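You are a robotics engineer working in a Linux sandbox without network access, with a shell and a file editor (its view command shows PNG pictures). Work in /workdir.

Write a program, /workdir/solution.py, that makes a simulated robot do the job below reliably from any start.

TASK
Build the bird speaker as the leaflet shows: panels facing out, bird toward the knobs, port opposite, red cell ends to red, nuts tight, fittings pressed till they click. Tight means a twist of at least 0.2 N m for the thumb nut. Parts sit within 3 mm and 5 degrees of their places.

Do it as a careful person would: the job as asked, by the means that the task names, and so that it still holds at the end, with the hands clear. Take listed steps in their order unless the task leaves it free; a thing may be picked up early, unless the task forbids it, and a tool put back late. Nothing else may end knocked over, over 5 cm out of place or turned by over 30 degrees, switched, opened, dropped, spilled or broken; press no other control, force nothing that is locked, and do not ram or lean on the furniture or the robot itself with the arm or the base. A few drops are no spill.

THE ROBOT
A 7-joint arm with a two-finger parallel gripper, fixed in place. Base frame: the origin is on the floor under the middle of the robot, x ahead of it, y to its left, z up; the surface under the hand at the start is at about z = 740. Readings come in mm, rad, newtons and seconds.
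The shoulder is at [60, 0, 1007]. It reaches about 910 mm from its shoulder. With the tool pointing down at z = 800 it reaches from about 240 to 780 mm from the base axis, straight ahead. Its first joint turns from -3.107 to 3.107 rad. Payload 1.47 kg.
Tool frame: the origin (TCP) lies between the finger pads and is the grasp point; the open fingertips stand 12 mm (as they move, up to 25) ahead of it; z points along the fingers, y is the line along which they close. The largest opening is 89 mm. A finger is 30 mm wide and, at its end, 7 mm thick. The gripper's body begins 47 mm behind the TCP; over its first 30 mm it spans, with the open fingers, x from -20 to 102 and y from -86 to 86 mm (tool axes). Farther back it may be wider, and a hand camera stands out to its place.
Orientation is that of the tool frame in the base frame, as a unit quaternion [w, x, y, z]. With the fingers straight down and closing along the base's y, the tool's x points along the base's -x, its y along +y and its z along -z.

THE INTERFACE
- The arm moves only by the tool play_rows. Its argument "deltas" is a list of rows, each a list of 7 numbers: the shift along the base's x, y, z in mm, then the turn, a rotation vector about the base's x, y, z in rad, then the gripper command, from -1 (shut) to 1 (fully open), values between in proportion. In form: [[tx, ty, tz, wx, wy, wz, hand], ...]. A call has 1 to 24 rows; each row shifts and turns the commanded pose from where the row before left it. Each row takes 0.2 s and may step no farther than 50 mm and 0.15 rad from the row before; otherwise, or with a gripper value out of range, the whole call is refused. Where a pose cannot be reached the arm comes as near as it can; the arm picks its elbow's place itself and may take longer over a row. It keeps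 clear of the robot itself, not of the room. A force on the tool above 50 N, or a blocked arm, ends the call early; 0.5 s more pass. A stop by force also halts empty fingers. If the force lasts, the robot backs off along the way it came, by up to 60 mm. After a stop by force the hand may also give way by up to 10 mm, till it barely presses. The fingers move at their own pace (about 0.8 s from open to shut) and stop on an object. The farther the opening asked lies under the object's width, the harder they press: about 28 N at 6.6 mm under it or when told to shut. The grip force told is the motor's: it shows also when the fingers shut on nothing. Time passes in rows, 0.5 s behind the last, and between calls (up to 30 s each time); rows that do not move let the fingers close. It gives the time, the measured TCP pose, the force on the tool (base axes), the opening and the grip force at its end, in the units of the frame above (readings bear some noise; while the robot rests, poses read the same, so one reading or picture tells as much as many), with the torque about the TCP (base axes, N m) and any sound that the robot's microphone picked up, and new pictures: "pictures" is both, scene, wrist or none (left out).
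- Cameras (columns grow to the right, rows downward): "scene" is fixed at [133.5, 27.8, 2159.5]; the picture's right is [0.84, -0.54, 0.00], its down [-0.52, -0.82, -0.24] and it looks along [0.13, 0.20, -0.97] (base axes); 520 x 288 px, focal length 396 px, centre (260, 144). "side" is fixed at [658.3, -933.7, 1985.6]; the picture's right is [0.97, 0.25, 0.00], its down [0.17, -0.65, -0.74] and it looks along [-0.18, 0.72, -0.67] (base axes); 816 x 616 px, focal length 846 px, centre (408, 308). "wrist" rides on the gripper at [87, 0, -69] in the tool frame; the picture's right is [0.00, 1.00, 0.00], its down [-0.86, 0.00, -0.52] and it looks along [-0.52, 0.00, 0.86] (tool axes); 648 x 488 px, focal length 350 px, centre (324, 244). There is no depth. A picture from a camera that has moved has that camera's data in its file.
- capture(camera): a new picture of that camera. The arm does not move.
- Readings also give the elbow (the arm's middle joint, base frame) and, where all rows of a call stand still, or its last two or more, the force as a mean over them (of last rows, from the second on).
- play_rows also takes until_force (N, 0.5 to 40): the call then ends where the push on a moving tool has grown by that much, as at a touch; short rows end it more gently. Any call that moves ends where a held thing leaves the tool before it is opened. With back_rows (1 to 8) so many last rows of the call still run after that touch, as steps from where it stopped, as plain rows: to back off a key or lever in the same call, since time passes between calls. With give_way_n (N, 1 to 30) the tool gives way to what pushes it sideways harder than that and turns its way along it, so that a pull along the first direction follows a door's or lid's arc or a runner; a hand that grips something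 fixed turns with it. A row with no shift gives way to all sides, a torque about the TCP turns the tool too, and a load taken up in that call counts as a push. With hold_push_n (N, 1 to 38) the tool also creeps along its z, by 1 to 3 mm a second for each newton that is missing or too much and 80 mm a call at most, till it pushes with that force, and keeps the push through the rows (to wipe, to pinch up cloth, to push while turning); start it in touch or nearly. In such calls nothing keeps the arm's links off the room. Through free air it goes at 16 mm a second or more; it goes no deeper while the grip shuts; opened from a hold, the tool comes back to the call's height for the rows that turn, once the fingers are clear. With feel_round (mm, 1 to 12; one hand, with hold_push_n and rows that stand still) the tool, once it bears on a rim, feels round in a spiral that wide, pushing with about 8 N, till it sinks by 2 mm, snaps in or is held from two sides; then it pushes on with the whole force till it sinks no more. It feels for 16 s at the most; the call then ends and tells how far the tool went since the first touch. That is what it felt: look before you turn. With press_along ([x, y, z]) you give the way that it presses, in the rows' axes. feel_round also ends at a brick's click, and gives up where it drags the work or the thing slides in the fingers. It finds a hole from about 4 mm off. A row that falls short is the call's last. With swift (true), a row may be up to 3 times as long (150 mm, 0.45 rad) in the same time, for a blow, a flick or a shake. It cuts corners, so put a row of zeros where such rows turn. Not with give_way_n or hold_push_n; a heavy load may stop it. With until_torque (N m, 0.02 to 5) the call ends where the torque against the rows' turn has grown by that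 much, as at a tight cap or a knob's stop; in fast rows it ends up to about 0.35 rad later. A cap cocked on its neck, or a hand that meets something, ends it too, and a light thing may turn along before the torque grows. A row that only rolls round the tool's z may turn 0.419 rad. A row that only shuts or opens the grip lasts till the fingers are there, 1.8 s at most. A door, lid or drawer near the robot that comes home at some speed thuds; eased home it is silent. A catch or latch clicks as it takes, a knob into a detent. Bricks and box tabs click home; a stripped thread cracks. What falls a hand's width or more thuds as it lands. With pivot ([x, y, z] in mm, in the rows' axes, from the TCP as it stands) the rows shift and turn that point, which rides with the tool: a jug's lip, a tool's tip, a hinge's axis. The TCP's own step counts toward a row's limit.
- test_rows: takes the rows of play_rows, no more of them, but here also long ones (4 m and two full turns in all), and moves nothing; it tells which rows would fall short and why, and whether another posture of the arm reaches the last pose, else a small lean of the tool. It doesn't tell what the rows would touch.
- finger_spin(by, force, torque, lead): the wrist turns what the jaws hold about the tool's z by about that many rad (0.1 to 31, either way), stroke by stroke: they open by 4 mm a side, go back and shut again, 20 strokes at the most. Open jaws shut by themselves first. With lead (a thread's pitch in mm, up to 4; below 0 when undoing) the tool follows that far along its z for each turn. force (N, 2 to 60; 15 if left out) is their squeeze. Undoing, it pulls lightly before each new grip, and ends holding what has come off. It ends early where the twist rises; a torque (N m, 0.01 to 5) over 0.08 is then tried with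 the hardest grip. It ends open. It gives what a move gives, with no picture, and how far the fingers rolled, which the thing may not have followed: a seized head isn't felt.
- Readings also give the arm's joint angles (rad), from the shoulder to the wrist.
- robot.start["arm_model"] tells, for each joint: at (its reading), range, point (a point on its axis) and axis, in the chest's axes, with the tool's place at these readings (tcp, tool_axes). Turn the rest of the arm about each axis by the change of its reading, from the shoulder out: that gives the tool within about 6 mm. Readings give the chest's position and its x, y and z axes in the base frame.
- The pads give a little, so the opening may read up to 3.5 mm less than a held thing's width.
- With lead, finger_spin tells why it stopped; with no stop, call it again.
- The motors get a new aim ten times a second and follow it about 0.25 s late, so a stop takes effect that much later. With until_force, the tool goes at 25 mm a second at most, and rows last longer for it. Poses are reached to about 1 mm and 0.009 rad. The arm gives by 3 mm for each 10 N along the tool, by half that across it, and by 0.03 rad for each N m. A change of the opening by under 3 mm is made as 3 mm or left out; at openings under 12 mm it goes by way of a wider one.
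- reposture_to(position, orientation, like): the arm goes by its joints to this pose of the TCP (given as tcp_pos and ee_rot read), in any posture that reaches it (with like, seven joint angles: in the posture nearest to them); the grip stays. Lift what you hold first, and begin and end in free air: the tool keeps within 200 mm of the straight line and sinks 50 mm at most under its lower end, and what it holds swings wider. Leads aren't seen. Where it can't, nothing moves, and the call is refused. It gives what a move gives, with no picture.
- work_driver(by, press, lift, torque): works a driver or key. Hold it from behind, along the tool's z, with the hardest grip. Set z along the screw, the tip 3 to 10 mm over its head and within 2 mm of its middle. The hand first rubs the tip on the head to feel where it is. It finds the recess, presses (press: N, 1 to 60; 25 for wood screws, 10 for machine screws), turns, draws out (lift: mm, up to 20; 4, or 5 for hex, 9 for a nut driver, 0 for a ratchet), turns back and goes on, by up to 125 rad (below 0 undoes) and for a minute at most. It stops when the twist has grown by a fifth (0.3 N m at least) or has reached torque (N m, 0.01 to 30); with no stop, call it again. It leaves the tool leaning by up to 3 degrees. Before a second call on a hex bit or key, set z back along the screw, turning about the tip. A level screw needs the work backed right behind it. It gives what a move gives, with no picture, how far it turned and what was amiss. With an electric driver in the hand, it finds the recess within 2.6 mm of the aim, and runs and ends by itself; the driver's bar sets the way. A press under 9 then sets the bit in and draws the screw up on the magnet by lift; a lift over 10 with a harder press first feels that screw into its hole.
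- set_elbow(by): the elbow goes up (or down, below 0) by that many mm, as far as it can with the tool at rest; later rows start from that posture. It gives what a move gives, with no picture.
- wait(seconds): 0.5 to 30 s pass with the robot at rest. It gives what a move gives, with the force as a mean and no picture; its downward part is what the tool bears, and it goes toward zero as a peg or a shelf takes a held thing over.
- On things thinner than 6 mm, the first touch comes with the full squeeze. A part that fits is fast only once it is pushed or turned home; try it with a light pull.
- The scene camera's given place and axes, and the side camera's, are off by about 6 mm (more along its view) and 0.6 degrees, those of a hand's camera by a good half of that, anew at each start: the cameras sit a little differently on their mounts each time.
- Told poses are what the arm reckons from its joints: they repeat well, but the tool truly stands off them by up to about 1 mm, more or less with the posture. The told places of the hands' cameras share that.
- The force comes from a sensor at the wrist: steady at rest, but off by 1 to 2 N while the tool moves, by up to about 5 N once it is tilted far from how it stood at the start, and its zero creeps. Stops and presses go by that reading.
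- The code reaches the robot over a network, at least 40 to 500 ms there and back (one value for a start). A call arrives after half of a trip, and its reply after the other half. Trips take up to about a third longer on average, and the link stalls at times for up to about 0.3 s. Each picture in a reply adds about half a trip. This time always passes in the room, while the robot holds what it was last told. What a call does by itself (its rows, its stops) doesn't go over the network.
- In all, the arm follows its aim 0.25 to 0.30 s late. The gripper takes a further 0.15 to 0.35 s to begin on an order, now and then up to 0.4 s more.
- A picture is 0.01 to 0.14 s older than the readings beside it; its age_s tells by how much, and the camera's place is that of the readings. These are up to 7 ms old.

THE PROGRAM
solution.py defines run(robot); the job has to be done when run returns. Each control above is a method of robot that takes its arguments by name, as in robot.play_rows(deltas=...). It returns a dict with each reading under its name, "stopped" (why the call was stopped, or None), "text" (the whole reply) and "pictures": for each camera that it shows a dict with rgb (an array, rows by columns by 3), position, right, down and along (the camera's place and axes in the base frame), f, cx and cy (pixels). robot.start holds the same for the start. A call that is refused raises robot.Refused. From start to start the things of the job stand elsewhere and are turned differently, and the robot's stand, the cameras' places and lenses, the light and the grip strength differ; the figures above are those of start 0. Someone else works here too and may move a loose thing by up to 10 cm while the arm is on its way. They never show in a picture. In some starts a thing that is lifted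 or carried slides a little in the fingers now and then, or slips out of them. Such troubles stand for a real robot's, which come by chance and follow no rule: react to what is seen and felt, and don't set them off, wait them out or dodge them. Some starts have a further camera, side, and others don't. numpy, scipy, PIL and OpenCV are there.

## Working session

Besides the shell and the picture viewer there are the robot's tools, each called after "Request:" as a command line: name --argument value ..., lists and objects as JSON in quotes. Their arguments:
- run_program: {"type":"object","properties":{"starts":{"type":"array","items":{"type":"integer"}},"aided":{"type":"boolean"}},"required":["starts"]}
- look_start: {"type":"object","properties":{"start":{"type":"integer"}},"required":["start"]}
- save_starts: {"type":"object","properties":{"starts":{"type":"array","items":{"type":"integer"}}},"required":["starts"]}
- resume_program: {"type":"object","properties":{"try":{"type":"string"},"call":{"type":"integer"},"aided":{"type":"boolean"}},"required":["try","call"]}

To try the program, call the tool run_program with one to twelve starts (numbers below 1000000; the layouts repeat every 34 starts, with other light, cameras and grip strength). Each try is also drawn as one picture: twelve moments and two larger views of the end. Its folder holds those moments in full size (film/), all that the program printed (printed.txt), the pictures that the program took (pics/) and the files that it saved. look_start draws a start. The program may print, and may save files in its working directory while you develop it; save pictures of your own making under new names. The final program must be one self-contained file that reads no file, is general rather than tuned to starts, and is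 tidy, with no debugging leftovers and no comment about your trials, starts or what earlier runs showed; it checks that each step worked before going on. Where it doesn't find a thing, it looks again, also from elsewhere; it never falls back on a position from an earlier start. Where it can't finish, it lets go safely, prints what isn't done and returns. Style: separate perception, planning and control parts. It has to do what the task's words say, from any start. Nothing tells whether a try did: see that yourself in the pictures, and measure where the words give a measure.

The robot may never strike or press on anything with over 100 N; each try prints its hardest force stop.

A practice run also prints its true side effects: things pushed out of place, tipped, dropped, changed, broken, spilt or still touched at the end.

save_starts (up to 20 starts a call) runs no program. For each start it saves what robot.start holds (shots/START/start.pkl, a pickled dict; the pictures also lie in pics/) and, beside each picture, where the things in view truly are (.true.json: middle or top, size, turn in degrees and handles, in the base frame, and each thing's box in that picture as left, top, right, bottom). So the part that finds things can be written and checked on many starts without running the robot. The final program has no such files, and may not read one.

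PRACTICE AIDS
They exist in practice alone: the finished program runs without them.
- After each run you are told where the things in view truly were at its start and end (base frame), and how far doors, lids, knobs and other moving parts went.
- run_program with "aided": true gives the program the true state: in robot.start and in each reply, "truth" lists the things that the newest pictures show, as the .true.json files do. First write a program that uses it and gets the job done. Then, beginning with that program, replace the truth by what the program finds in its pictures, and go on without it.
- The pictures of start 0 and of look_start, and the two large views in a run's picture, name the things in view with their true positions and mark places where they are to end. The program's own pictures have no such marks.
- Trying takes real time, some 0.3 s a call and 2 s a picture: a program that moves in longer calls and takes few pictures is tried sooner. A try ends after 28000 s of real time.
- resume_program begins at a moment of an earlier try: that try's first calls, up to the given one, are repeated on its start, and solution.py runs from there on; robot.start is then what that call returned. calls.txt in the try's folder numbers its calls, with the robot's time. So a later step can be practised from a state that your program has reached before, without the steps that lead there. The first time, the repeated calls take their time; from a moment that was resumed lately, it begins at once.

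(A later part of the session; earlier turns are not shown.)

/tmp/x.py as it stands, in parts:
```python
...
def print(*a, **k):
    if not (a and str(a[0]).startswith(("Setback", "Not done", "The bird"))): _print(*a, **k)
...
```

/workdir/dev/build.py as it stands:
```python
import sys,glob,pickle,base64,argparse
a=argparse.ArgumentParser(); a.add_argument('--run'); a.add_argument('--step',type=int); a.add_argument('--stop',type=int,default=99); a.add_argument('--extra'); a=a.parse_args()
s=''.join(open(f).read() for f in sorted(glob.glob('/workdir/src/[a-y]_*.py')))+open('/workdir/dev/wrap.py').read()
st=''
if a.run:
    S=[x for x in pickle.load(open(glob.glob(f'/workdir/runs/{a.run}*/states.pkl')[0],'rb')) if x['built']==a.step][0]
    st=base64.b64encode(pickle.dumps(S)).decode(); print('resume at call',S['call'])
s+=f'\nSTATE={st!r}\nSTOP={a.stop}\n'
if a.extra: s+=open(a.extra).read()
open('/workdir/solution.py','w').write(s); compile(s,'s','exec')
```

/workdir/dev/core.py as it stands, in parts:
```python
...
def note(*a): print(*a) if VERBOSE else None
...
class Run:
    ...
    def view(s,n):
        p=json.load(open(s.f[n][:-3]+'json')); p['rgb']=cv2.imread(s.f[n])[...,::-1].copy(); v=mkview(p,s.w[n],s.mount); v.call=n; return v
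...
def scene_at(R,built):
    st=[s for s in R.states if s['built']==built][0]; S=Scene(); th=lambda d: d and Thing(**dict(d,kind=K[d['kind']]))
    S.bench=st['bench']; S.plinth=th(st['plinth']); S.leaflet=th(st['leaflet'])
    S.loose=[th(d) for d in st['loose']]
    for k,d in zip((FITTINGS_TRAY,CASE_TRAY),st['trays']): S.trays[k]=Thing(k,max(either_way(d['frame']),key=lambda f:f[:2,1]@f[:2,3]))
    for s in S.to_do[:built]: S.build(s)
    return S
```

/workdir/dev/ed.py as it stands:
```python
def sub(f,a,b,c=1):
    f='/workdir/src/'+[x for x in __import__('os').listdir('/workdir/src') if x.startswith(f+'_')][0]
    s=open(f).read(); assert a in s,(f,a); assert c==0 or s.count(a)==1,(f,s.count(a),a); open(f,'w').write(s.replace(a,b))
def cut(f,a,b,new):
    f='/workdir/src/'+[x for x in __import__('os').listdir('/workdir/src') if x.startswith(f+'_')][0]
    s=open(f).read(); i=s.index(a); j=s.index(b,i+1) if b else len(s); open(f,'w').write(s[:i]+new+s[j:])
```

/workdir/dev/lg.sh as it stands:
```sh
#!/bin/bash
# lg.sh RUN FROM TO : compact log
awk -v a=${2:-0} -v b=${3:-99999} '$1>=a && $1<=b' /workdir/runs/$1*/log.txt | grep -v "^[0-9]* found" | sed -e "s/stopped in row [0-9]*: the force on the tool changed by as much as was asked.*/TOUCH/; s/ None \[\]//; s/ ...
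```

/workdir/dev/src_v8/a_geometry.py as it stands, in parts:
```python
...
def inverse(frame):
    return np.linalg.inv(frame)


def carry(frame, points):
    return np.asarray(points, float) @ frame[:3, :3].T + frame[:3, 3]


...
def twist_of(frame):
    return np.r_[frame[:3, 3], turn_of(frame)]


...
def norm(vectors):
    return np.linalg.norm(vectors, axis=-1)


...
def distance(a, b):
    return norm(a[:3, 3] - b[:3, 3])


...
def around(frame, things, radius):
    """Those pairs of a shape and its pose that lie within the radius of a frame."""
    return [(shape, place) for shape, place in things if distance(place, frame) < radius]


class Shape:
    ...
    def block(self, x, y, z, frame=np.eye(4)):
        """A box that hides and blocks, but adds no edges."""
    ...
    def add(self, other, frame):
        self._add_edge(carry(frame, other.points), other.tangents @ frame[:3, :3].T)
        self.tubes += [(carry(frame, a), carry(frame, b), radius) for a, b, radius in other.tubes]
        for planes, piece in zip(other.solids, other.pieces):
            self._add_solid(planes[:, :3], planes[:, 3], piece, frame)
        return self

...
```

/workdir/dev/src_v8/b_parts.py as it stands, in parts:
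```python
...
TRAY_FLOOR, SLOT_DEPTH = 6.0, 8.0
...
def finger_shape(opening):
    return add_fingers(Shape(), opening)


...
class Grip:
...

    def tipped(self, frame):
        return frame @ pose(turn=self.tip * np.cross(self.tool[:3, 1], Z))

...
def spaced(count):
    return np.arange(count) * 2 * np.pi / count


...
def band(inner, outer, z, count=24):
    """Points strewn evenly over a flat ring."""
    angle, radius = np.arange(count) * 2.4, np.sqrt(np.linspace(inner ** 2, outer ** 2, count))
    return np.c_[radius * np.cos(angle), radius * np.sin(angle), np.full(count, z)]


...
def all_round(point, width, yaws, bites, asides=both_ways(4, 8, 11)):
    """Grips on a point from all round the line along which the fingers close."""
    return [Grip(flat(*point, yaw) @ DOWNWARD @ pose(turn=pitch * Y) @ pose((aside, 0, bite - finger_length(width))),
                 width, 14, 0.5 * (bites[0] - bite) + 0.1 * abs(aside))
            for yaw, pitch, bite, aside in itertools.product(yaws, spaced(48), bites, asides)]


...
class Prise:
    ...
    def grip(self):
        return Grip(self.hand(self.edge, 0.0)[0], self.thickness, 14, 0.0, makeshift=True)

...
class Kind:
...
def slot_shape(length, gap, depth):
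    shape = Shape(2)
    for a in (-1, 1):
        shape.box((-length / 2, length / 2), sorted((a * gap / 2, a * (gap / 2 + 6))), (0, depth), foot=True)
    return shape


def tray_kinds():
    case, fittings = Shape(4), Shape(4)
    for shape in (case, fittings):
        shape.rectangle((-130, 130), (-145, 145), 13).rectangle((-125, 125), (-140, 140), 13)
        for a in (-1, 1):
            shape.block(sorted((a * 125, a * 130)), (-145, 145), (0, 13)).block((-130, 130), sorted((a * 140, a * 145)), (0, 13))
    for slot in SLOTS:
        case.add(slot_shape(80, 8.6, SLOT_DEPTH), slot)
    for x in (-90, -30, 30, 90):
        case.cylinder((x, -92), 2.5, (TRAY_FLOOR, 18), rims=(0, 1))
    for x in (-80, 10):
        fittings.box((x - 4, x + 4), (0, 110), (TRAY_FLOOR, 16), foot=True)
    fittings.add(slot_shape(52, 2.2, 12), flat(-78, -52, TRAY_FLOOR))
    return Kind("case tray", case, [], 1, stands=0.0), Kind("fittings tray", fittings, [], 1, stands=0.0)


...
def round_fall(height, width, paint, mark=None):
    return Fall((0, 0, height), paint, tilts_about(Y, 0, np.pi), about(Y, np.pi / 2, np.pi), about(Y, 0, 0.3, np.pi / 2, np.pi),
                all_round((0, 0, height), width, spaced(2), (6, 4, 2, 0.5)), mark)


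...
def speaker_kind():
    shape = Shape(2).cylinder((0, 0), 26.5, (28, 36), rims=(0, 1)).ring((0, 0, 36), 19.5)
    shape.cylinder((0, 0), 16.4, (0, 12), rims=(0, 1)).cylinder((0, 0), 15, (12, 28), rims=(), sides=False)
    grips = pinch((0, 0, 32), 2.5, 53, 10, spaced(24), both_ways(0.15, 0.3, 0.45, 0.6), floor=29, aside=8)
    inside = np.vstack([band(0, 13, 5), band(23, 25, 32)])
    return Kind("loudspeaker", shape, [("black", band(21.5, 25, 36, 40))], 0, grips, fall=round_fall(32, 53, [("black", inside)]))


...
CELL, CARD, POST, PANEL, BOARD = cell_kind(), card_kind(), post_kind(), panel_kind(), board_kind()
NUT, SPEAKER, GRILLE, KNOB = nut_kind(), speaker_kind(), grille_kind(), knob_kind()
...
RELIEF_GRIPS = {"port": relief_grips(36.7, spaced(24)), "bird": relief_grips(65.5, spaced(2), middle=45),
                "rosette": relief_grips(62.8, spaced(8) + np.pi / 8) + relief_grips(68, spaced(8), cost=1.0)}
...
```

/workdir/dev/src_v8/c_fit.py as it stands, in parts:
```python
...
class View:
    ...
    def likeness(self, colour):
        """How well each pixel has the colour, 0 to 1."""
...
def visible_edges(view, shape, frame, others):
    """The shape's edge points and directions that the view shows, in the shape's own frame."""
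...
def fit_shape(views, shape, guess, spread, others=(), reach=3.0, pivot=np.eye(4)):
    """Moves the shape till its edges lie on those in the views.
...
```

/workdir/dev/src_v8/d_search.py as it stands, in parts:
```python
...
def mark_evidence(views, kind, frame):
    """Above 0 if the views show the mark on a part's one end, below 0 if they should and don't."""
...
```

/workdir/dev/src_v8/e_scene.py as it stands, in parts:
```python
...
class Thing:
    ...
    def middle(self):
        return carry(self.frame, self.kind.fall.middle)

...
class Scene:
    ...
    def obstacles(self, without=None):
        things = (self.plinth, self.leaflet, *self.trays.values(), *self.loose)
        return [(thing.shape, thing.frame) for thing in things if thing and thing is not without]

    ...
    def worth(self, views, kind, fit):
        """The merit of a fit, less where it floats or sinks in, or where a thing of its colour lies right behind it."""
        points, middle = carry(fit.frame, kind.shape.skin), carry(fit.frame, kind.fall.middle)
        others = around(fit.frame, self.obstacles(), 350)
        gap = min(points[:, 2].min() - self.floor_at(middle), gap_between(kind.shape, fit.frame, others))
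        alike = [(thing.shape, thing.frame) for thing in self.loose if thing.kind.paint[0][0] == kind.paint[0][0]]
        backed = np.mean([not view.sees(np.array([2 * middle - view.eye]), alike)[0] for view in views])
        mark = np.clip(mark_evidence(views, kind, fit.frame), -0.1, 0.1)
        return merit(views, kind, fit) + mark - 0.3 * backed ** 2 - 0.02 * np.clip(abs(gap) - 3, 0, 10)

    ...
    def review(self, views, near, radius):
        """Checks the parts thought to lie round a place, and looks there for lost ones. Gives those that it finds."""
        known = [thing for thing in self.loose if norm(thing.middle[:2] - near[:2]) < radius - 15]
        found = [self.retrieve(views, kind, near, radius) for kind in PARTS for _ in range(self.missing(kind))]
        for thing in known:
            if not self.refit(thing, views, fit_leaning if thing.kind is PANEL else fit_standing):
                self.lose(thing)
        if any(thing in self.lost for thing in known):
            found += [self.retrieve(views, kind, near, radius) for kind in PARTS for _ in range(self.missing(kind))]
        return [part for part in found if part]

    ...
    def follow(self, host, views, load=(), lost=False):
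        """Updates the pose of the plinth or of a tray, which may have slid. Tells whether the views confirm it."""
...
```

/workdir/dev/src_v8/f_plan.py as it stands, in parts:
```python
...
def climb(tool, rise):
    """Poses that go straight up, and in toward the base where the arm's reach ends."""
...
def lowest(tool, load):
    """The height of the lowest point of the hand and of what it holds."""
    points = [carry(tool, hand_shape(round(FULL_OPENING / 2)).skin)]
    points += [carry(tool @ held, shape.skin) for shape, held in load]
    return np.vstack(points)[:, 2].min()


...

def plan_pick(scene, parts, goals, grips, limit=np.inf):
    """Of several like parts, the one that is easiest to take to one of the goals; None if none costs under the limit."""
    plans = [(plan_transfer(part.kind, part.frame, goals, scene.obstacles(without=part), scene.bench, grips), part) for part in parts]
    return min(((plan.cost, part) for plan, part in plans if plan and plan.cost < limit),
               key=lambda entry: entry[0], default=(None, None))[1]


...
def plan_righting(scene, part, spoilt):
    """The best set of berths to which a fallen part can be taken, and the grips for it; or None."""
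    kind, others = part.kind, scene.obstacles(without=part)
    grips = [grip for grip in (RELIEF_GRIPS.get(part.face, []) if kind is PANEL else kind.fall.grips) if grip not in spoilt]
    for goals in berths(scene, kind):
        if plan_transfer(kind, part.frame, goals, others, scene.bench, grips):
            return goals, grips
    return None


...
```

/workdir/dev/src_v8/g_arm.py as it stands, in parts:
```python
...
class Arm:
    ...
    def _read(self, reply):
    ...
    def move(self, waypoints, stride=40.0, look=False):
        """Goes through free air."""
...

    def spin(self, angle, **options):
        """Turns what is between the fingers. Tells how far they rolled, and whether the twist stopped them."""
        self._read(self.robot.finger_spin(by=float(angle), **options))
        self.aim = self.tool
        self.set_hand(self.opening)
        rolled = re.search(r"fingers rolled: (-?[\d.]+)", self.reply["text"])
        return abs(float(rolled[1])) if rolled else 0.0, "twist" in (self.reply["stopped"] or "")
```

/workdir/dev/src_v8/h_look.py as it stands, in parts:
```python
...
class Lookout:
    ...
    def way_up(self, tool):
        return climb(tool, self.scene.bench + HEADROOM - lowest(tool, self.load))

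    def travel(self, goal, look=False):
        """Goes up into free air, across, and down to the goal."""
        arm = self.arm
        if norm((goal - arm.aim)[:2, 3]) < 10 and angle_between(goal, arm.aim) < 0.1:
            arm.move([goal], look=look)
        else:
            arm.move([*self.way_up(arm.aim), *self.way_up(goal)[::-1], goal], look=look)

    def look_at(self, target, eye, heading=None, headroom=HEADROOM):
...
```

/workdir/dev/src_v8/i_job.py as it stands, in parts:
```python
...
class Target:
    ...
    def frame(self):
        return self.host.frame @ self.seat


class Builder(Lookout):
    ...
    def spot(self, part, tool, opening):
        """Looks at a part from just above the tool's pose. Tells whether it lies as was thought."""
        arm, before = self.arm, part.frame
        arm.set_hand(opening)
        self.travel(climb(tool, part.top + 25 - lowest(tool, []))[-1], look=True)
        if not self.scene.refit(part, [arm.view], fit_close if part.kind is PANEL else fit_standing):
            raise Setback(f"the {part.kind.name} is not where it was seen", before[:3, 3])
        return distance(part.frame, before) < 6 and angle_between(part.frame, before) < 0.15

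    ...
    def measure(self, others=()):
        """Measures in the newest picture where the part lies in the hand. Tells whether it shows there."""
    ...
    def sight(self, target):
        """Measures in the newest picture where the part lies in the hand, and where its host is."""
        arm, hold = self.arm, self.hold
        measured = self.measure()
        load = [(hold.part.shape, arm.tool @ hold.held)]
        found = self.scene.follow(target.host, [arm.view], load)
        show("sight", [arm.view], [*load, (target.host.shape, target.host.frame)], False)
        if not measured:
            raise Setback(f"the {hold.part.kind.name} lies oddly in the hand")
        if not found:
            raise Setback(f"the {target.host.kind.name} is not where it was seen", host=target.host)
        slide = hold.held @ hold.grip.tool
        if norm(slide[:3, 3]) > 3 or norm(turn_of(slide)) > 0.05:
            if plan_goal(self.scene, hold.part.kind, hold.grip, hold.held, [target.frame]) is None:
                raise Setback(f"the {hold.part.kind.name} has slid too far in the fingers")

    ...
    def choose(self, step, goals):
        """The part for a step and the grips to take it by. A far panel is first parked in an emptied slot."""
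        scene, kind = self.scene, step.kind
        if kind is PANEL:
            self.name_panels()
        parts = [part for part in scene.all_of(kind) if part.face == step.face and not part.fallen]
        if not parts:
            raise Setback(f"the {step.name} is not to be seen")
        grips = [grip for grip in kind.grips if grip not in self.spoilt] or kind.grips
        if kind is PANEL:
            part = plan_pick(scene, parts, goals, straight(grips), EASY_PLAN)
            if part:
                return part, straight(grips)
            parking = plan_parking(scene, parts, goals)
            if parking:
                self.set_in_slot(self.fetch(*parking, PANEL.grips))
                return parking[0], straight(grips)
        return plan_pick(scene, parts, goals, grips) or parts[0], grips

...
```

```bash
cd /workdir/dev; cat > /tmp/e.py <<'E'
from ed import *
sub('e',"np.clip(mark_evidence(views, kind, fit.frame), -0.1, 0.1)","np.clip(mark_evidence(views, kind, fit.frame), -0.3, 0.1)")
sub('b',"""    fittings.add(slot_shape(52""","""    for x, y in itertools.product((-19.7, 30.3), (-86, -66.5, -52, -32.5)):
        fittings.block((x - 3, x + 3), (y - 1.5, y + 1.5), (TRAY_FLOOR, 11))
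    fittings.add(slot_shape(52""")
sub('b',"""    return Kind("loudspeaker", shape, [("black", band(21.5, 25, 36, 40))], 0, grips, fall=round_fall(32, 53, [("black", inside)]))
""","""    fall = round_fall(32, 53, [("black", inside)])
    fall.grips += [grip for grip in all_round((0, 0, 6), 32.8, spaced(2), (6, 4, 2))     # on its magnet
                   if carry(grip.tool, finger_shape(33).skin)[:, 2].max() < 17]
    return Kind("loudspeaker", shape, [("black", band(21.5, 25, 36, 40))], 0, grips, fall=fall)
""")
sub('b',"""    def tipped(self, frame):""","""    def likeness(self, other):
        \"\"\"How far the fingers come to the same places as in another grip, 0 to 1.\"\"\"
        _, closing, pointing = np.sum(self.tool[:3, :3] * other.tool[:3, :3], axis=0)
        return np.exp(-(distance(self.tool, other.tool) / 10) ** 2 - (2 - abs(closing) - pointing) / 0.08)

    def tipped(self, frame):""")
sub('f',"""def plan_pick(scene""","""def shunning(grips, spoilt):
    \"\"\"The grips, made dearer as far as they are like those that have failed.\"\"\"
    failed = [grip for grip in spoilt if isinstance(grip, Grip)]
    return [replace(grip, cost=grip.cost + 3 * sum(map(grip.likeness, failed))) for grip in grips]


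def plan_pick(scene""")
sub('f',"""    grips = [grip for grip in (RELIEF_GRIPS.get(part.face, []) if kind is PANEL else kind.fall.grips) if grip not in spoilt]
""","""    grips = shunning(RELIEF_GRIPS.get(part.face, []) if kind is PANEL else kind.fall.grips, spoilt)
""")
sub('i',"grips = [grip for grip in kind.grips if grip not in self.spoilt] or kind.grips","grips = shunning(kind.grips, self.spoilt)")
sub('g',"""    def spin(self""","""    def raise_elbow(self):
        \"\"\"Lifts an elbow that has swung aside: with the hand aslant, the forearm would come down on the work.\"\"\"
        if 0.6 < abs(self.swivel) < 2.5 and self.tool[2, 2] > -0.88:
            self._read(self.robot.set_elbow(by=300.0))
            note("elbow", self.swivel, self.roll, twist_of(inverse(self.aim) @ self.tool))

    def spin(self""")
sub('h',"""            arm.move([*self.way_up(arm.aim), *self.way_up(goal)[::-1], goal], look=look)
""","""            arm.move([*self.way_up(arm.aim), *self.way_up(goal)[::-1], goal], look=look)
""")
sub('i',"""        self.travel(climb(tool, part.top + 25 - lowest(tool, []))[-1], look=True)
""","""        self.travel(climb(tool, part.top + 25 - lowest(tool, []))[-1], look=True)
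        arm.raise_elbow()
""")
sub('i',"""        self.measure()
        tool = goal @ inverse(hold.held)
""","""        self.measure()
        arm.raise_elbow()
        tool = goal @ inverse(hold.held)
""")
E
PYTHONPATH=. python3 /tmp/e.py; cd ..; grep -n "spoilt" src/*.py | cut -c1-170
cat > /tmp/k.py <<'E'
exec(open('/workdir/dev/core.py').read())
VERBOSE=False
print(len(SPEAKER.fall.grips))
for name,built,groups in (('049_start76',19,([598,599,600],[624,625,627],[638,639,642],[677,679,681],[700,701,703],[737,738,739],[850,851,852])),('049_start68',16,([490,491,492],[605,606,608]))):
    R=Run(name); S=scene_at(R,built)
    for g in groups:
        V=[R.view(min(k for k in R.f if k>=n)) for n in g]
        for tray in S.trays.values():
            f0=tray.frame
            fit=fit_shape(V,tray.shape,f0,[3,3,.3,1e-4,1e-4,.02],around(f0,S.obstacles(without=tray),300))
            if sum(len(visible_edges(v,tray.shape,f0,[])[0]) for v in V)>300:
                ok=S.follow(tray,V); print(name,[v.call for v in V],tray.kind.name,ok,round(fit.support,2),twist_of(inverse(f0)@tray.frame)[[0,1,5]]*[1,1,57.3],sum(len(visible_edges(v,tray.shape,f0,[])[0]) for v in V))
E
python3 /tmp/k.py
```

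```text
src/f_plan.py:150:def shunning(grips, spoilt):
src/f_plan.py:152:    failed = [grip for grip in spoilt if isinstance(grip, Grip)]
src/f_plan.py:224:def plan_righting(scene, part, spoilt):
src/f_plan.py:227:    grips = shunning(RELIEF_GRIPS.get(part.face, []) if kind is PANEL else kind.fall.grips, spoilt)
src/f_plan.py:255:def plan_prise(scene, part, quarters, spoilt, limit=np.inf):
src/f_plan.py:257:    others, failures = around(part.frame, scene.obstacles(without=part), 520), [prise.quarter for prise in spoilt if isinstance(prise, Prise)]
src/f_plan.py:259:               for prise in part.kind.fall.prises[int(part.frame[2, 1] < 0)] if prise.quarter in quarters and prise not in spoilt]
src/i_job.py:31:        self.spoilt = []    # grips that met an obstacle in this step
src/i_job.py:58:            self.spoilt.append(grip)
src/i_job.py:84:            self.spoilt += [grip] if part.fallen else []
src/i_job.py:117:        self.spoilt.append(prise)
src/i_job.py:136:        self.spoilt.remove(prise)
src/i_job.py:339:        prise = plan_prise(scene, part, [0], self.spoilt, EASY_PLAN)
src/i_job.py:340:        righting = not prise and plan_righting(scene, part, self.spoilt)
src/i_job.py:343:        prise = prise or plan_prise(scene, part, range(4), self.spoilt)
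src/i_job.py:389:        grips = shunning(kind.grips, self.spoilt)
src/i_job.py:510:        self.spoilt, self.fast_at, self.tight, setback = [], self.arm.clicks, False, None
3198
049_start76 [598, 599, 600] fittings tray True 0.73 [ 0.78  -0.157 -0.212] 2442
049_start76 [624, 625, 627] fittings tray True 0.45 [-2.997  3.344  1.588] 2032
049_start76 [638, 639, 642] fittings tray True 0.67 [-0.438 -0.033  0.1  ] 2562
049_start76 [638, 639, 642] case tray False 0.33 [0. 0. 0.] 868
049_start76 [677, 681, 681] fittings tray True 0.69 [-0.063  0.013 -0.073] 2580
049_start76 [677, 681, 681] case tray False 0.32 [0. 0. 0.] 1496
049_start76 [700, 701, 703] fittings tray True 0.64 [-2.157 -1.42  -0.722] 2260
049_start76 [737, 738, 739] fittings tray True 0.72 [ 0.282 -0.172 -0.169] 2584
049_start76 [737, 738, 739] case tray False 0.29 [0. 0. 0.] 383
049_start76 [850, 851, 852] fittings tray True 0.72 [-0.642 -0.092  0.117] 2563
049_start76 [850, 851, 852] case tray False 0.34 [0. 0. 0.] 811
049_start68 [490, 491, 492] fittings tray True 0.73 [-0.382  0.212  0.002] 2498
049_start68 [605, 606, 608] fittings tray False 0.25 [-0. -0. -0.] 507
049_start68 [605, 606, 608] case tray True 0.7 [ 0.175 -0.633 -0.198] 3814
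```

```bash
cd /workdir/dev; cat > /tmp/e.py <<'E'
from ed import *
sub('e',"""        known = [thing for thing in self.loose if norm(thing.middle[:2] - near[:2]) < radius - 15]
""","""        for tray in self.trays.values():
            if norm(tray.frame[:2, 3] - near[:2]) < 200:
                self.follow(tray, views)
        known = [thing for thing in self.loose if norm(thing.middle[:2] - near[:2]) < radius - 15]
""")
E
PYTHONPATH=. python3 /tmp/e.py; cd ..; python3 dev/build.py --run 049_start68 --step 16 --stop 17; tail -3 runs/049_start68/calls.txt; sed -n 479,483p runs/049_start68/calls.txt
```

```text
resume at call 481
629 2539.0 s play_rows
630 2543.0 s play_rows
631 2546.9 s play_rows
479 1638.8 s play_rows
480 1650.9 s finger_spin
481 1652.3 s play_rows
482 1660.8 s play_rows
483 1662.1 s play_rows
```

Request:
resume_program --try "049_start68" --call 481 --aided true

```text
start 68: the program ran to its end; ended at 2094 s after 102 calls; force stops 0; side effects: none; picture: runs/050_start68/film.png
truly, at the start (base frame, mm): speaker plinth middle [351.0, 387.0, 809.0], turned 163.0 degrees; corner post middle [12.0, 581.0, 796.0], turned -45.0 degrees; corner post middle [91.0, 584.0, 796.0], turned -154.0 degrees; corner post middle [152.0, 522.0, 796.0], turned 104.0 degrees; corner post middle [140.0, 454.0, 796.0], turned -45.0 degrees; bird panel middle [104.0, 631.0, 793.0], turned -45.0 degrees; port panel middle [193.0, 550.0, 793.0], turned -45.0 degrees; rosette panel middle [167.0, 695.0, 793.0], turned -45.0 degrees; rosette panel middle [252.0, 610.0, 793.0], turned -45.0 degrees; top board middle [599.0, 236.0, 761.0], turned -52.0 degrees; small loudspeaker middle [700.0, 169.0, 764.0], turned -52.0 degrees; brass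 grille middle [643.0, 122.0, 752.0], turned -52.0 degrees; amplifier card middle [484.0, 200.0, 771.0], turned -52.0 degrees; battery cell middle [548.0, 144.0, 755.0], turned -52.0 degrees; wooden knob middle [594.0, 75.0, 754.0], turned -52.0 degrees; battery cell middle [521.0, 123.0, 755.0], turned -52.0 degrees
truly, at the end (base frame, mm): speaker plinth middle [350.0, 386.0, 809.0], turned 163.0 degrees; corner post middle [306.0, 434.0, 809.0], turned -105.0 degrees; corner post middle [381.0, 294.0, 809.0], turned 73.0 degrees; corner post middle [413.0, 401.0, 809.0], turned 163.0 degrees; corner post middle [274.0, 326.0, 809.0], turned -17.0 degrees; bird panel middle [360.0, 421.0, 811.0], turned 163.0 degrees; port panel middle [327.0, 308.0, 811.0], turned -17.0 degrees; rosette panel middle [399.0, 346.0, 811.0], turned 74.0 degrees; rosette panel middle [287.0, 380.0, 811.0], turned -107.0 degrees; top board middle [343.0, 363.0, 864.0], turned 73.0 degrees; small loudspeaker middle [343.0, 364.0, 859.0], turned -36.0 degrees; brass grille middle [643.0, 122.0, 752.0], turned -52.0 degrees; amplifier card middle [354.0, 399.0, 790.0], turned 163.0 degrees; battery cell middle [335.0, 335.0, 776.0], turned 163.0 degrees; wooden knob middle [593.0, 75.0, 754.0], turned -52.0 degrees; battery cell middle [344.0, 365.0, 776.0], turned 163.0 degrees
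Setback: the arm was stopped: stopped in row 9: the held thing left the tool; the commanded pose is now the measured one.
built 17
```

```bash
cd /workdir; W=150 dev/lg.sh 050_start68 | head -60
```

```text
481 ===== 16 loudspeaker t 1652.30
481 plan 1.96 0.00 0.00 0.00
482 spot 0.78 0.81 [-0.7 1.2 -0.0 | -0 0 -0]
486 grip 52.90 28.00 [ 0.4 -0.2 0.4] [0.1 -0.0 0.5 | 3 -4 -3]
488 SETBACK the arm was stopped: stopped in row 9: the held thing left the tool; the commanded pose is now the measured one None
492 fittings tray 0.71 [-0.5 0.2 0.4 | -0 -0 -1]
492 search loudspeaker 1.05 [691. 256.9 758.3] 174.38
492 search loudspeaker 1.05 [691. 256.9 758.3] 174.38
492 spot 0.72 0.86 [-0.8 0.3 -0.0 | 0 -0 -0]
492 spot 0.70 0.97 [-0.3 0.7 0.1 | -0 0 -0]
497 search loudspeaker 0.85 [690.4 257.1 758.6] 174.43
497 search loudspeaker 0.85 [690.4 257.1 758.6] 174.43
497 prise 8.00 None
497 plan 0.01 0.00 0.00 3.14
498 spot 0.63 0.89 [-0.2 0.7 0.2 | 20 14 -0]
502 grip 34.00 27.60 [ 0.3 -0.1 0. ] [0.6 -0.1 -0.6 | -0 1 2]
505 held 0.69 [-0.9 -0.0 0.6 | 0 3 0]
507 laid [-0.5 -0.6 6.1 | 1 2 -4] [-0.7 -0.3 0.9]
512 case tray 0.72 [0.2 -0.7 0.1 | -0 -0 -3]
512 search loudspeaker 1.16 [141.8 512.3 749.7] 179.43
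512 search loudspeaker 1.08 [141.8 512.3 749.7] 179.40
518 search loudspeaker 0.97 [141.9 512.8 749.7] 179.06
518 search loudspeaker 0.90 [141.9 512.8 749.7] 179.01
518 prise 8.00 None
518 plan 1.51 0.80 0.00 2.36
521 elbow 0.47 -2.23 [0.1 0.7 0.3 | 1 -1 -1]
521 spot 0.66 0.85 [0.1 -0.4 0.2 | -3 13 0]
526 grip 33.30 27.70 [-0. 0.5 0.4] [0.4 -0.2 -0.2 | -4 5 4]
529 held 0.64 [-1.1 -0.2 0.1 | 0 -1 0]
532 laid [5.8 -0.3 0.3 | 3 -4 6] [-0.3 0. 1.4]
538 case tray 0.70 [-0.0 -0.4 0.5 | -0 -0 -1]
538 search loudspeaker 1.07 [ 63.1 591.9 772.7] 70.88
538 search loudspeaker 1.07 [ 63.1 591.9 772.7] 70.88
543 search loudspeaker 0.92 [ 63.3 592. 772.8] 70.83
543 search loudspeaker 0.92 [ 63.3 592. 772.8] 70.83
543 prise 8.00 None
543 plan 0.38 0.00 0.00 0.79
544 spot 0.63 0.91 [1.0 -0.5 0.1 | -3 -19 -0]
548 grip 52.90 28.00 [-0.7 -0.2 0.3] [0.7 0.2 -0.6 | 2 -0 5]
551 held 0.50 [-0.4 -0.3 0.8 | 0 7 -0]
555 laid [0.6 0.4 -5.5 | -1 -2 -1] [-0.4 -0.6 1.4]
561 case tray 0.76 [-0.1 0.8 0.1 | -0 0 1]
561 search loudspeaker 1.19 [223.4 400.4 771.6] 0.00
561 search loudspeaker 1.12 [223.4 400.3 771.6] 1.03
564 search loudspeaker 1.12 [223.4 400.4 772. ] 0.00
564 search loudspeaker 1.04 [223.4 400.4 771.9] 0.44
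564 plan 2.48 0.00 0.00 0.00
566 spot 0.68 0.81 [0.1 0.1 -0.1 | -0 -0 -0]
570 grip 52.90 27.60 [ 0. 0.2 -0.7] [0.4 0.5 -0.5 | -1 -4 -2]
572 held 0.64 [-0.4 0.1 1.0 | -0 8 -0]
572 plinth 0.63 [0.1 0.2 0.3 | 0 0 -5]
573 held 0.65 [-0.3 0.0 0.9 | -1 9 0]
573 plinth 0.63 [-0.1 -0.1 0.1 | -0 0 -1]
575 aimed [-0.2 0.2 30.2 | 0 -5 2] [-0.2 -0.2 0.7] c0 w52.9
576 down [-0.5 0.1 0.3 | 1 -2 2] [-0.3 -0.2 2.1] c0 w52.9 row 16: the force on the tool changed by as much 
578 press [-0.5 0.1 0.3 | 2 1 2] [0.6 0. 8.1] c0 w52.9
583 plinth 0.66 [0.1 -0.1 0.3 | -0 0 -0]
583 seated 0.73 0.83 [0.1 -0.2 0.3 | 11 0 0]
583 ===== 17 grille t 2094.40
```

```bash
cd /workdir; cp -r src dev/src_v9; (cat dev/x9.py; echo "SEED=7; ODDS={'else':0.1,'top board':0.4,'thumb nut':0.15,'loudspeaker':0.35,'grille':0.45,'knob':0.3,'cell':0.2,'amplifier card':0.15}") > /tmp/x.py; python3 dev/build.py --extra /tmp/x.py; ls -la solution.py
```

```text
-rw-r--r-- 1 agent agent 140756 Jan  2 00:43 solution.py
```

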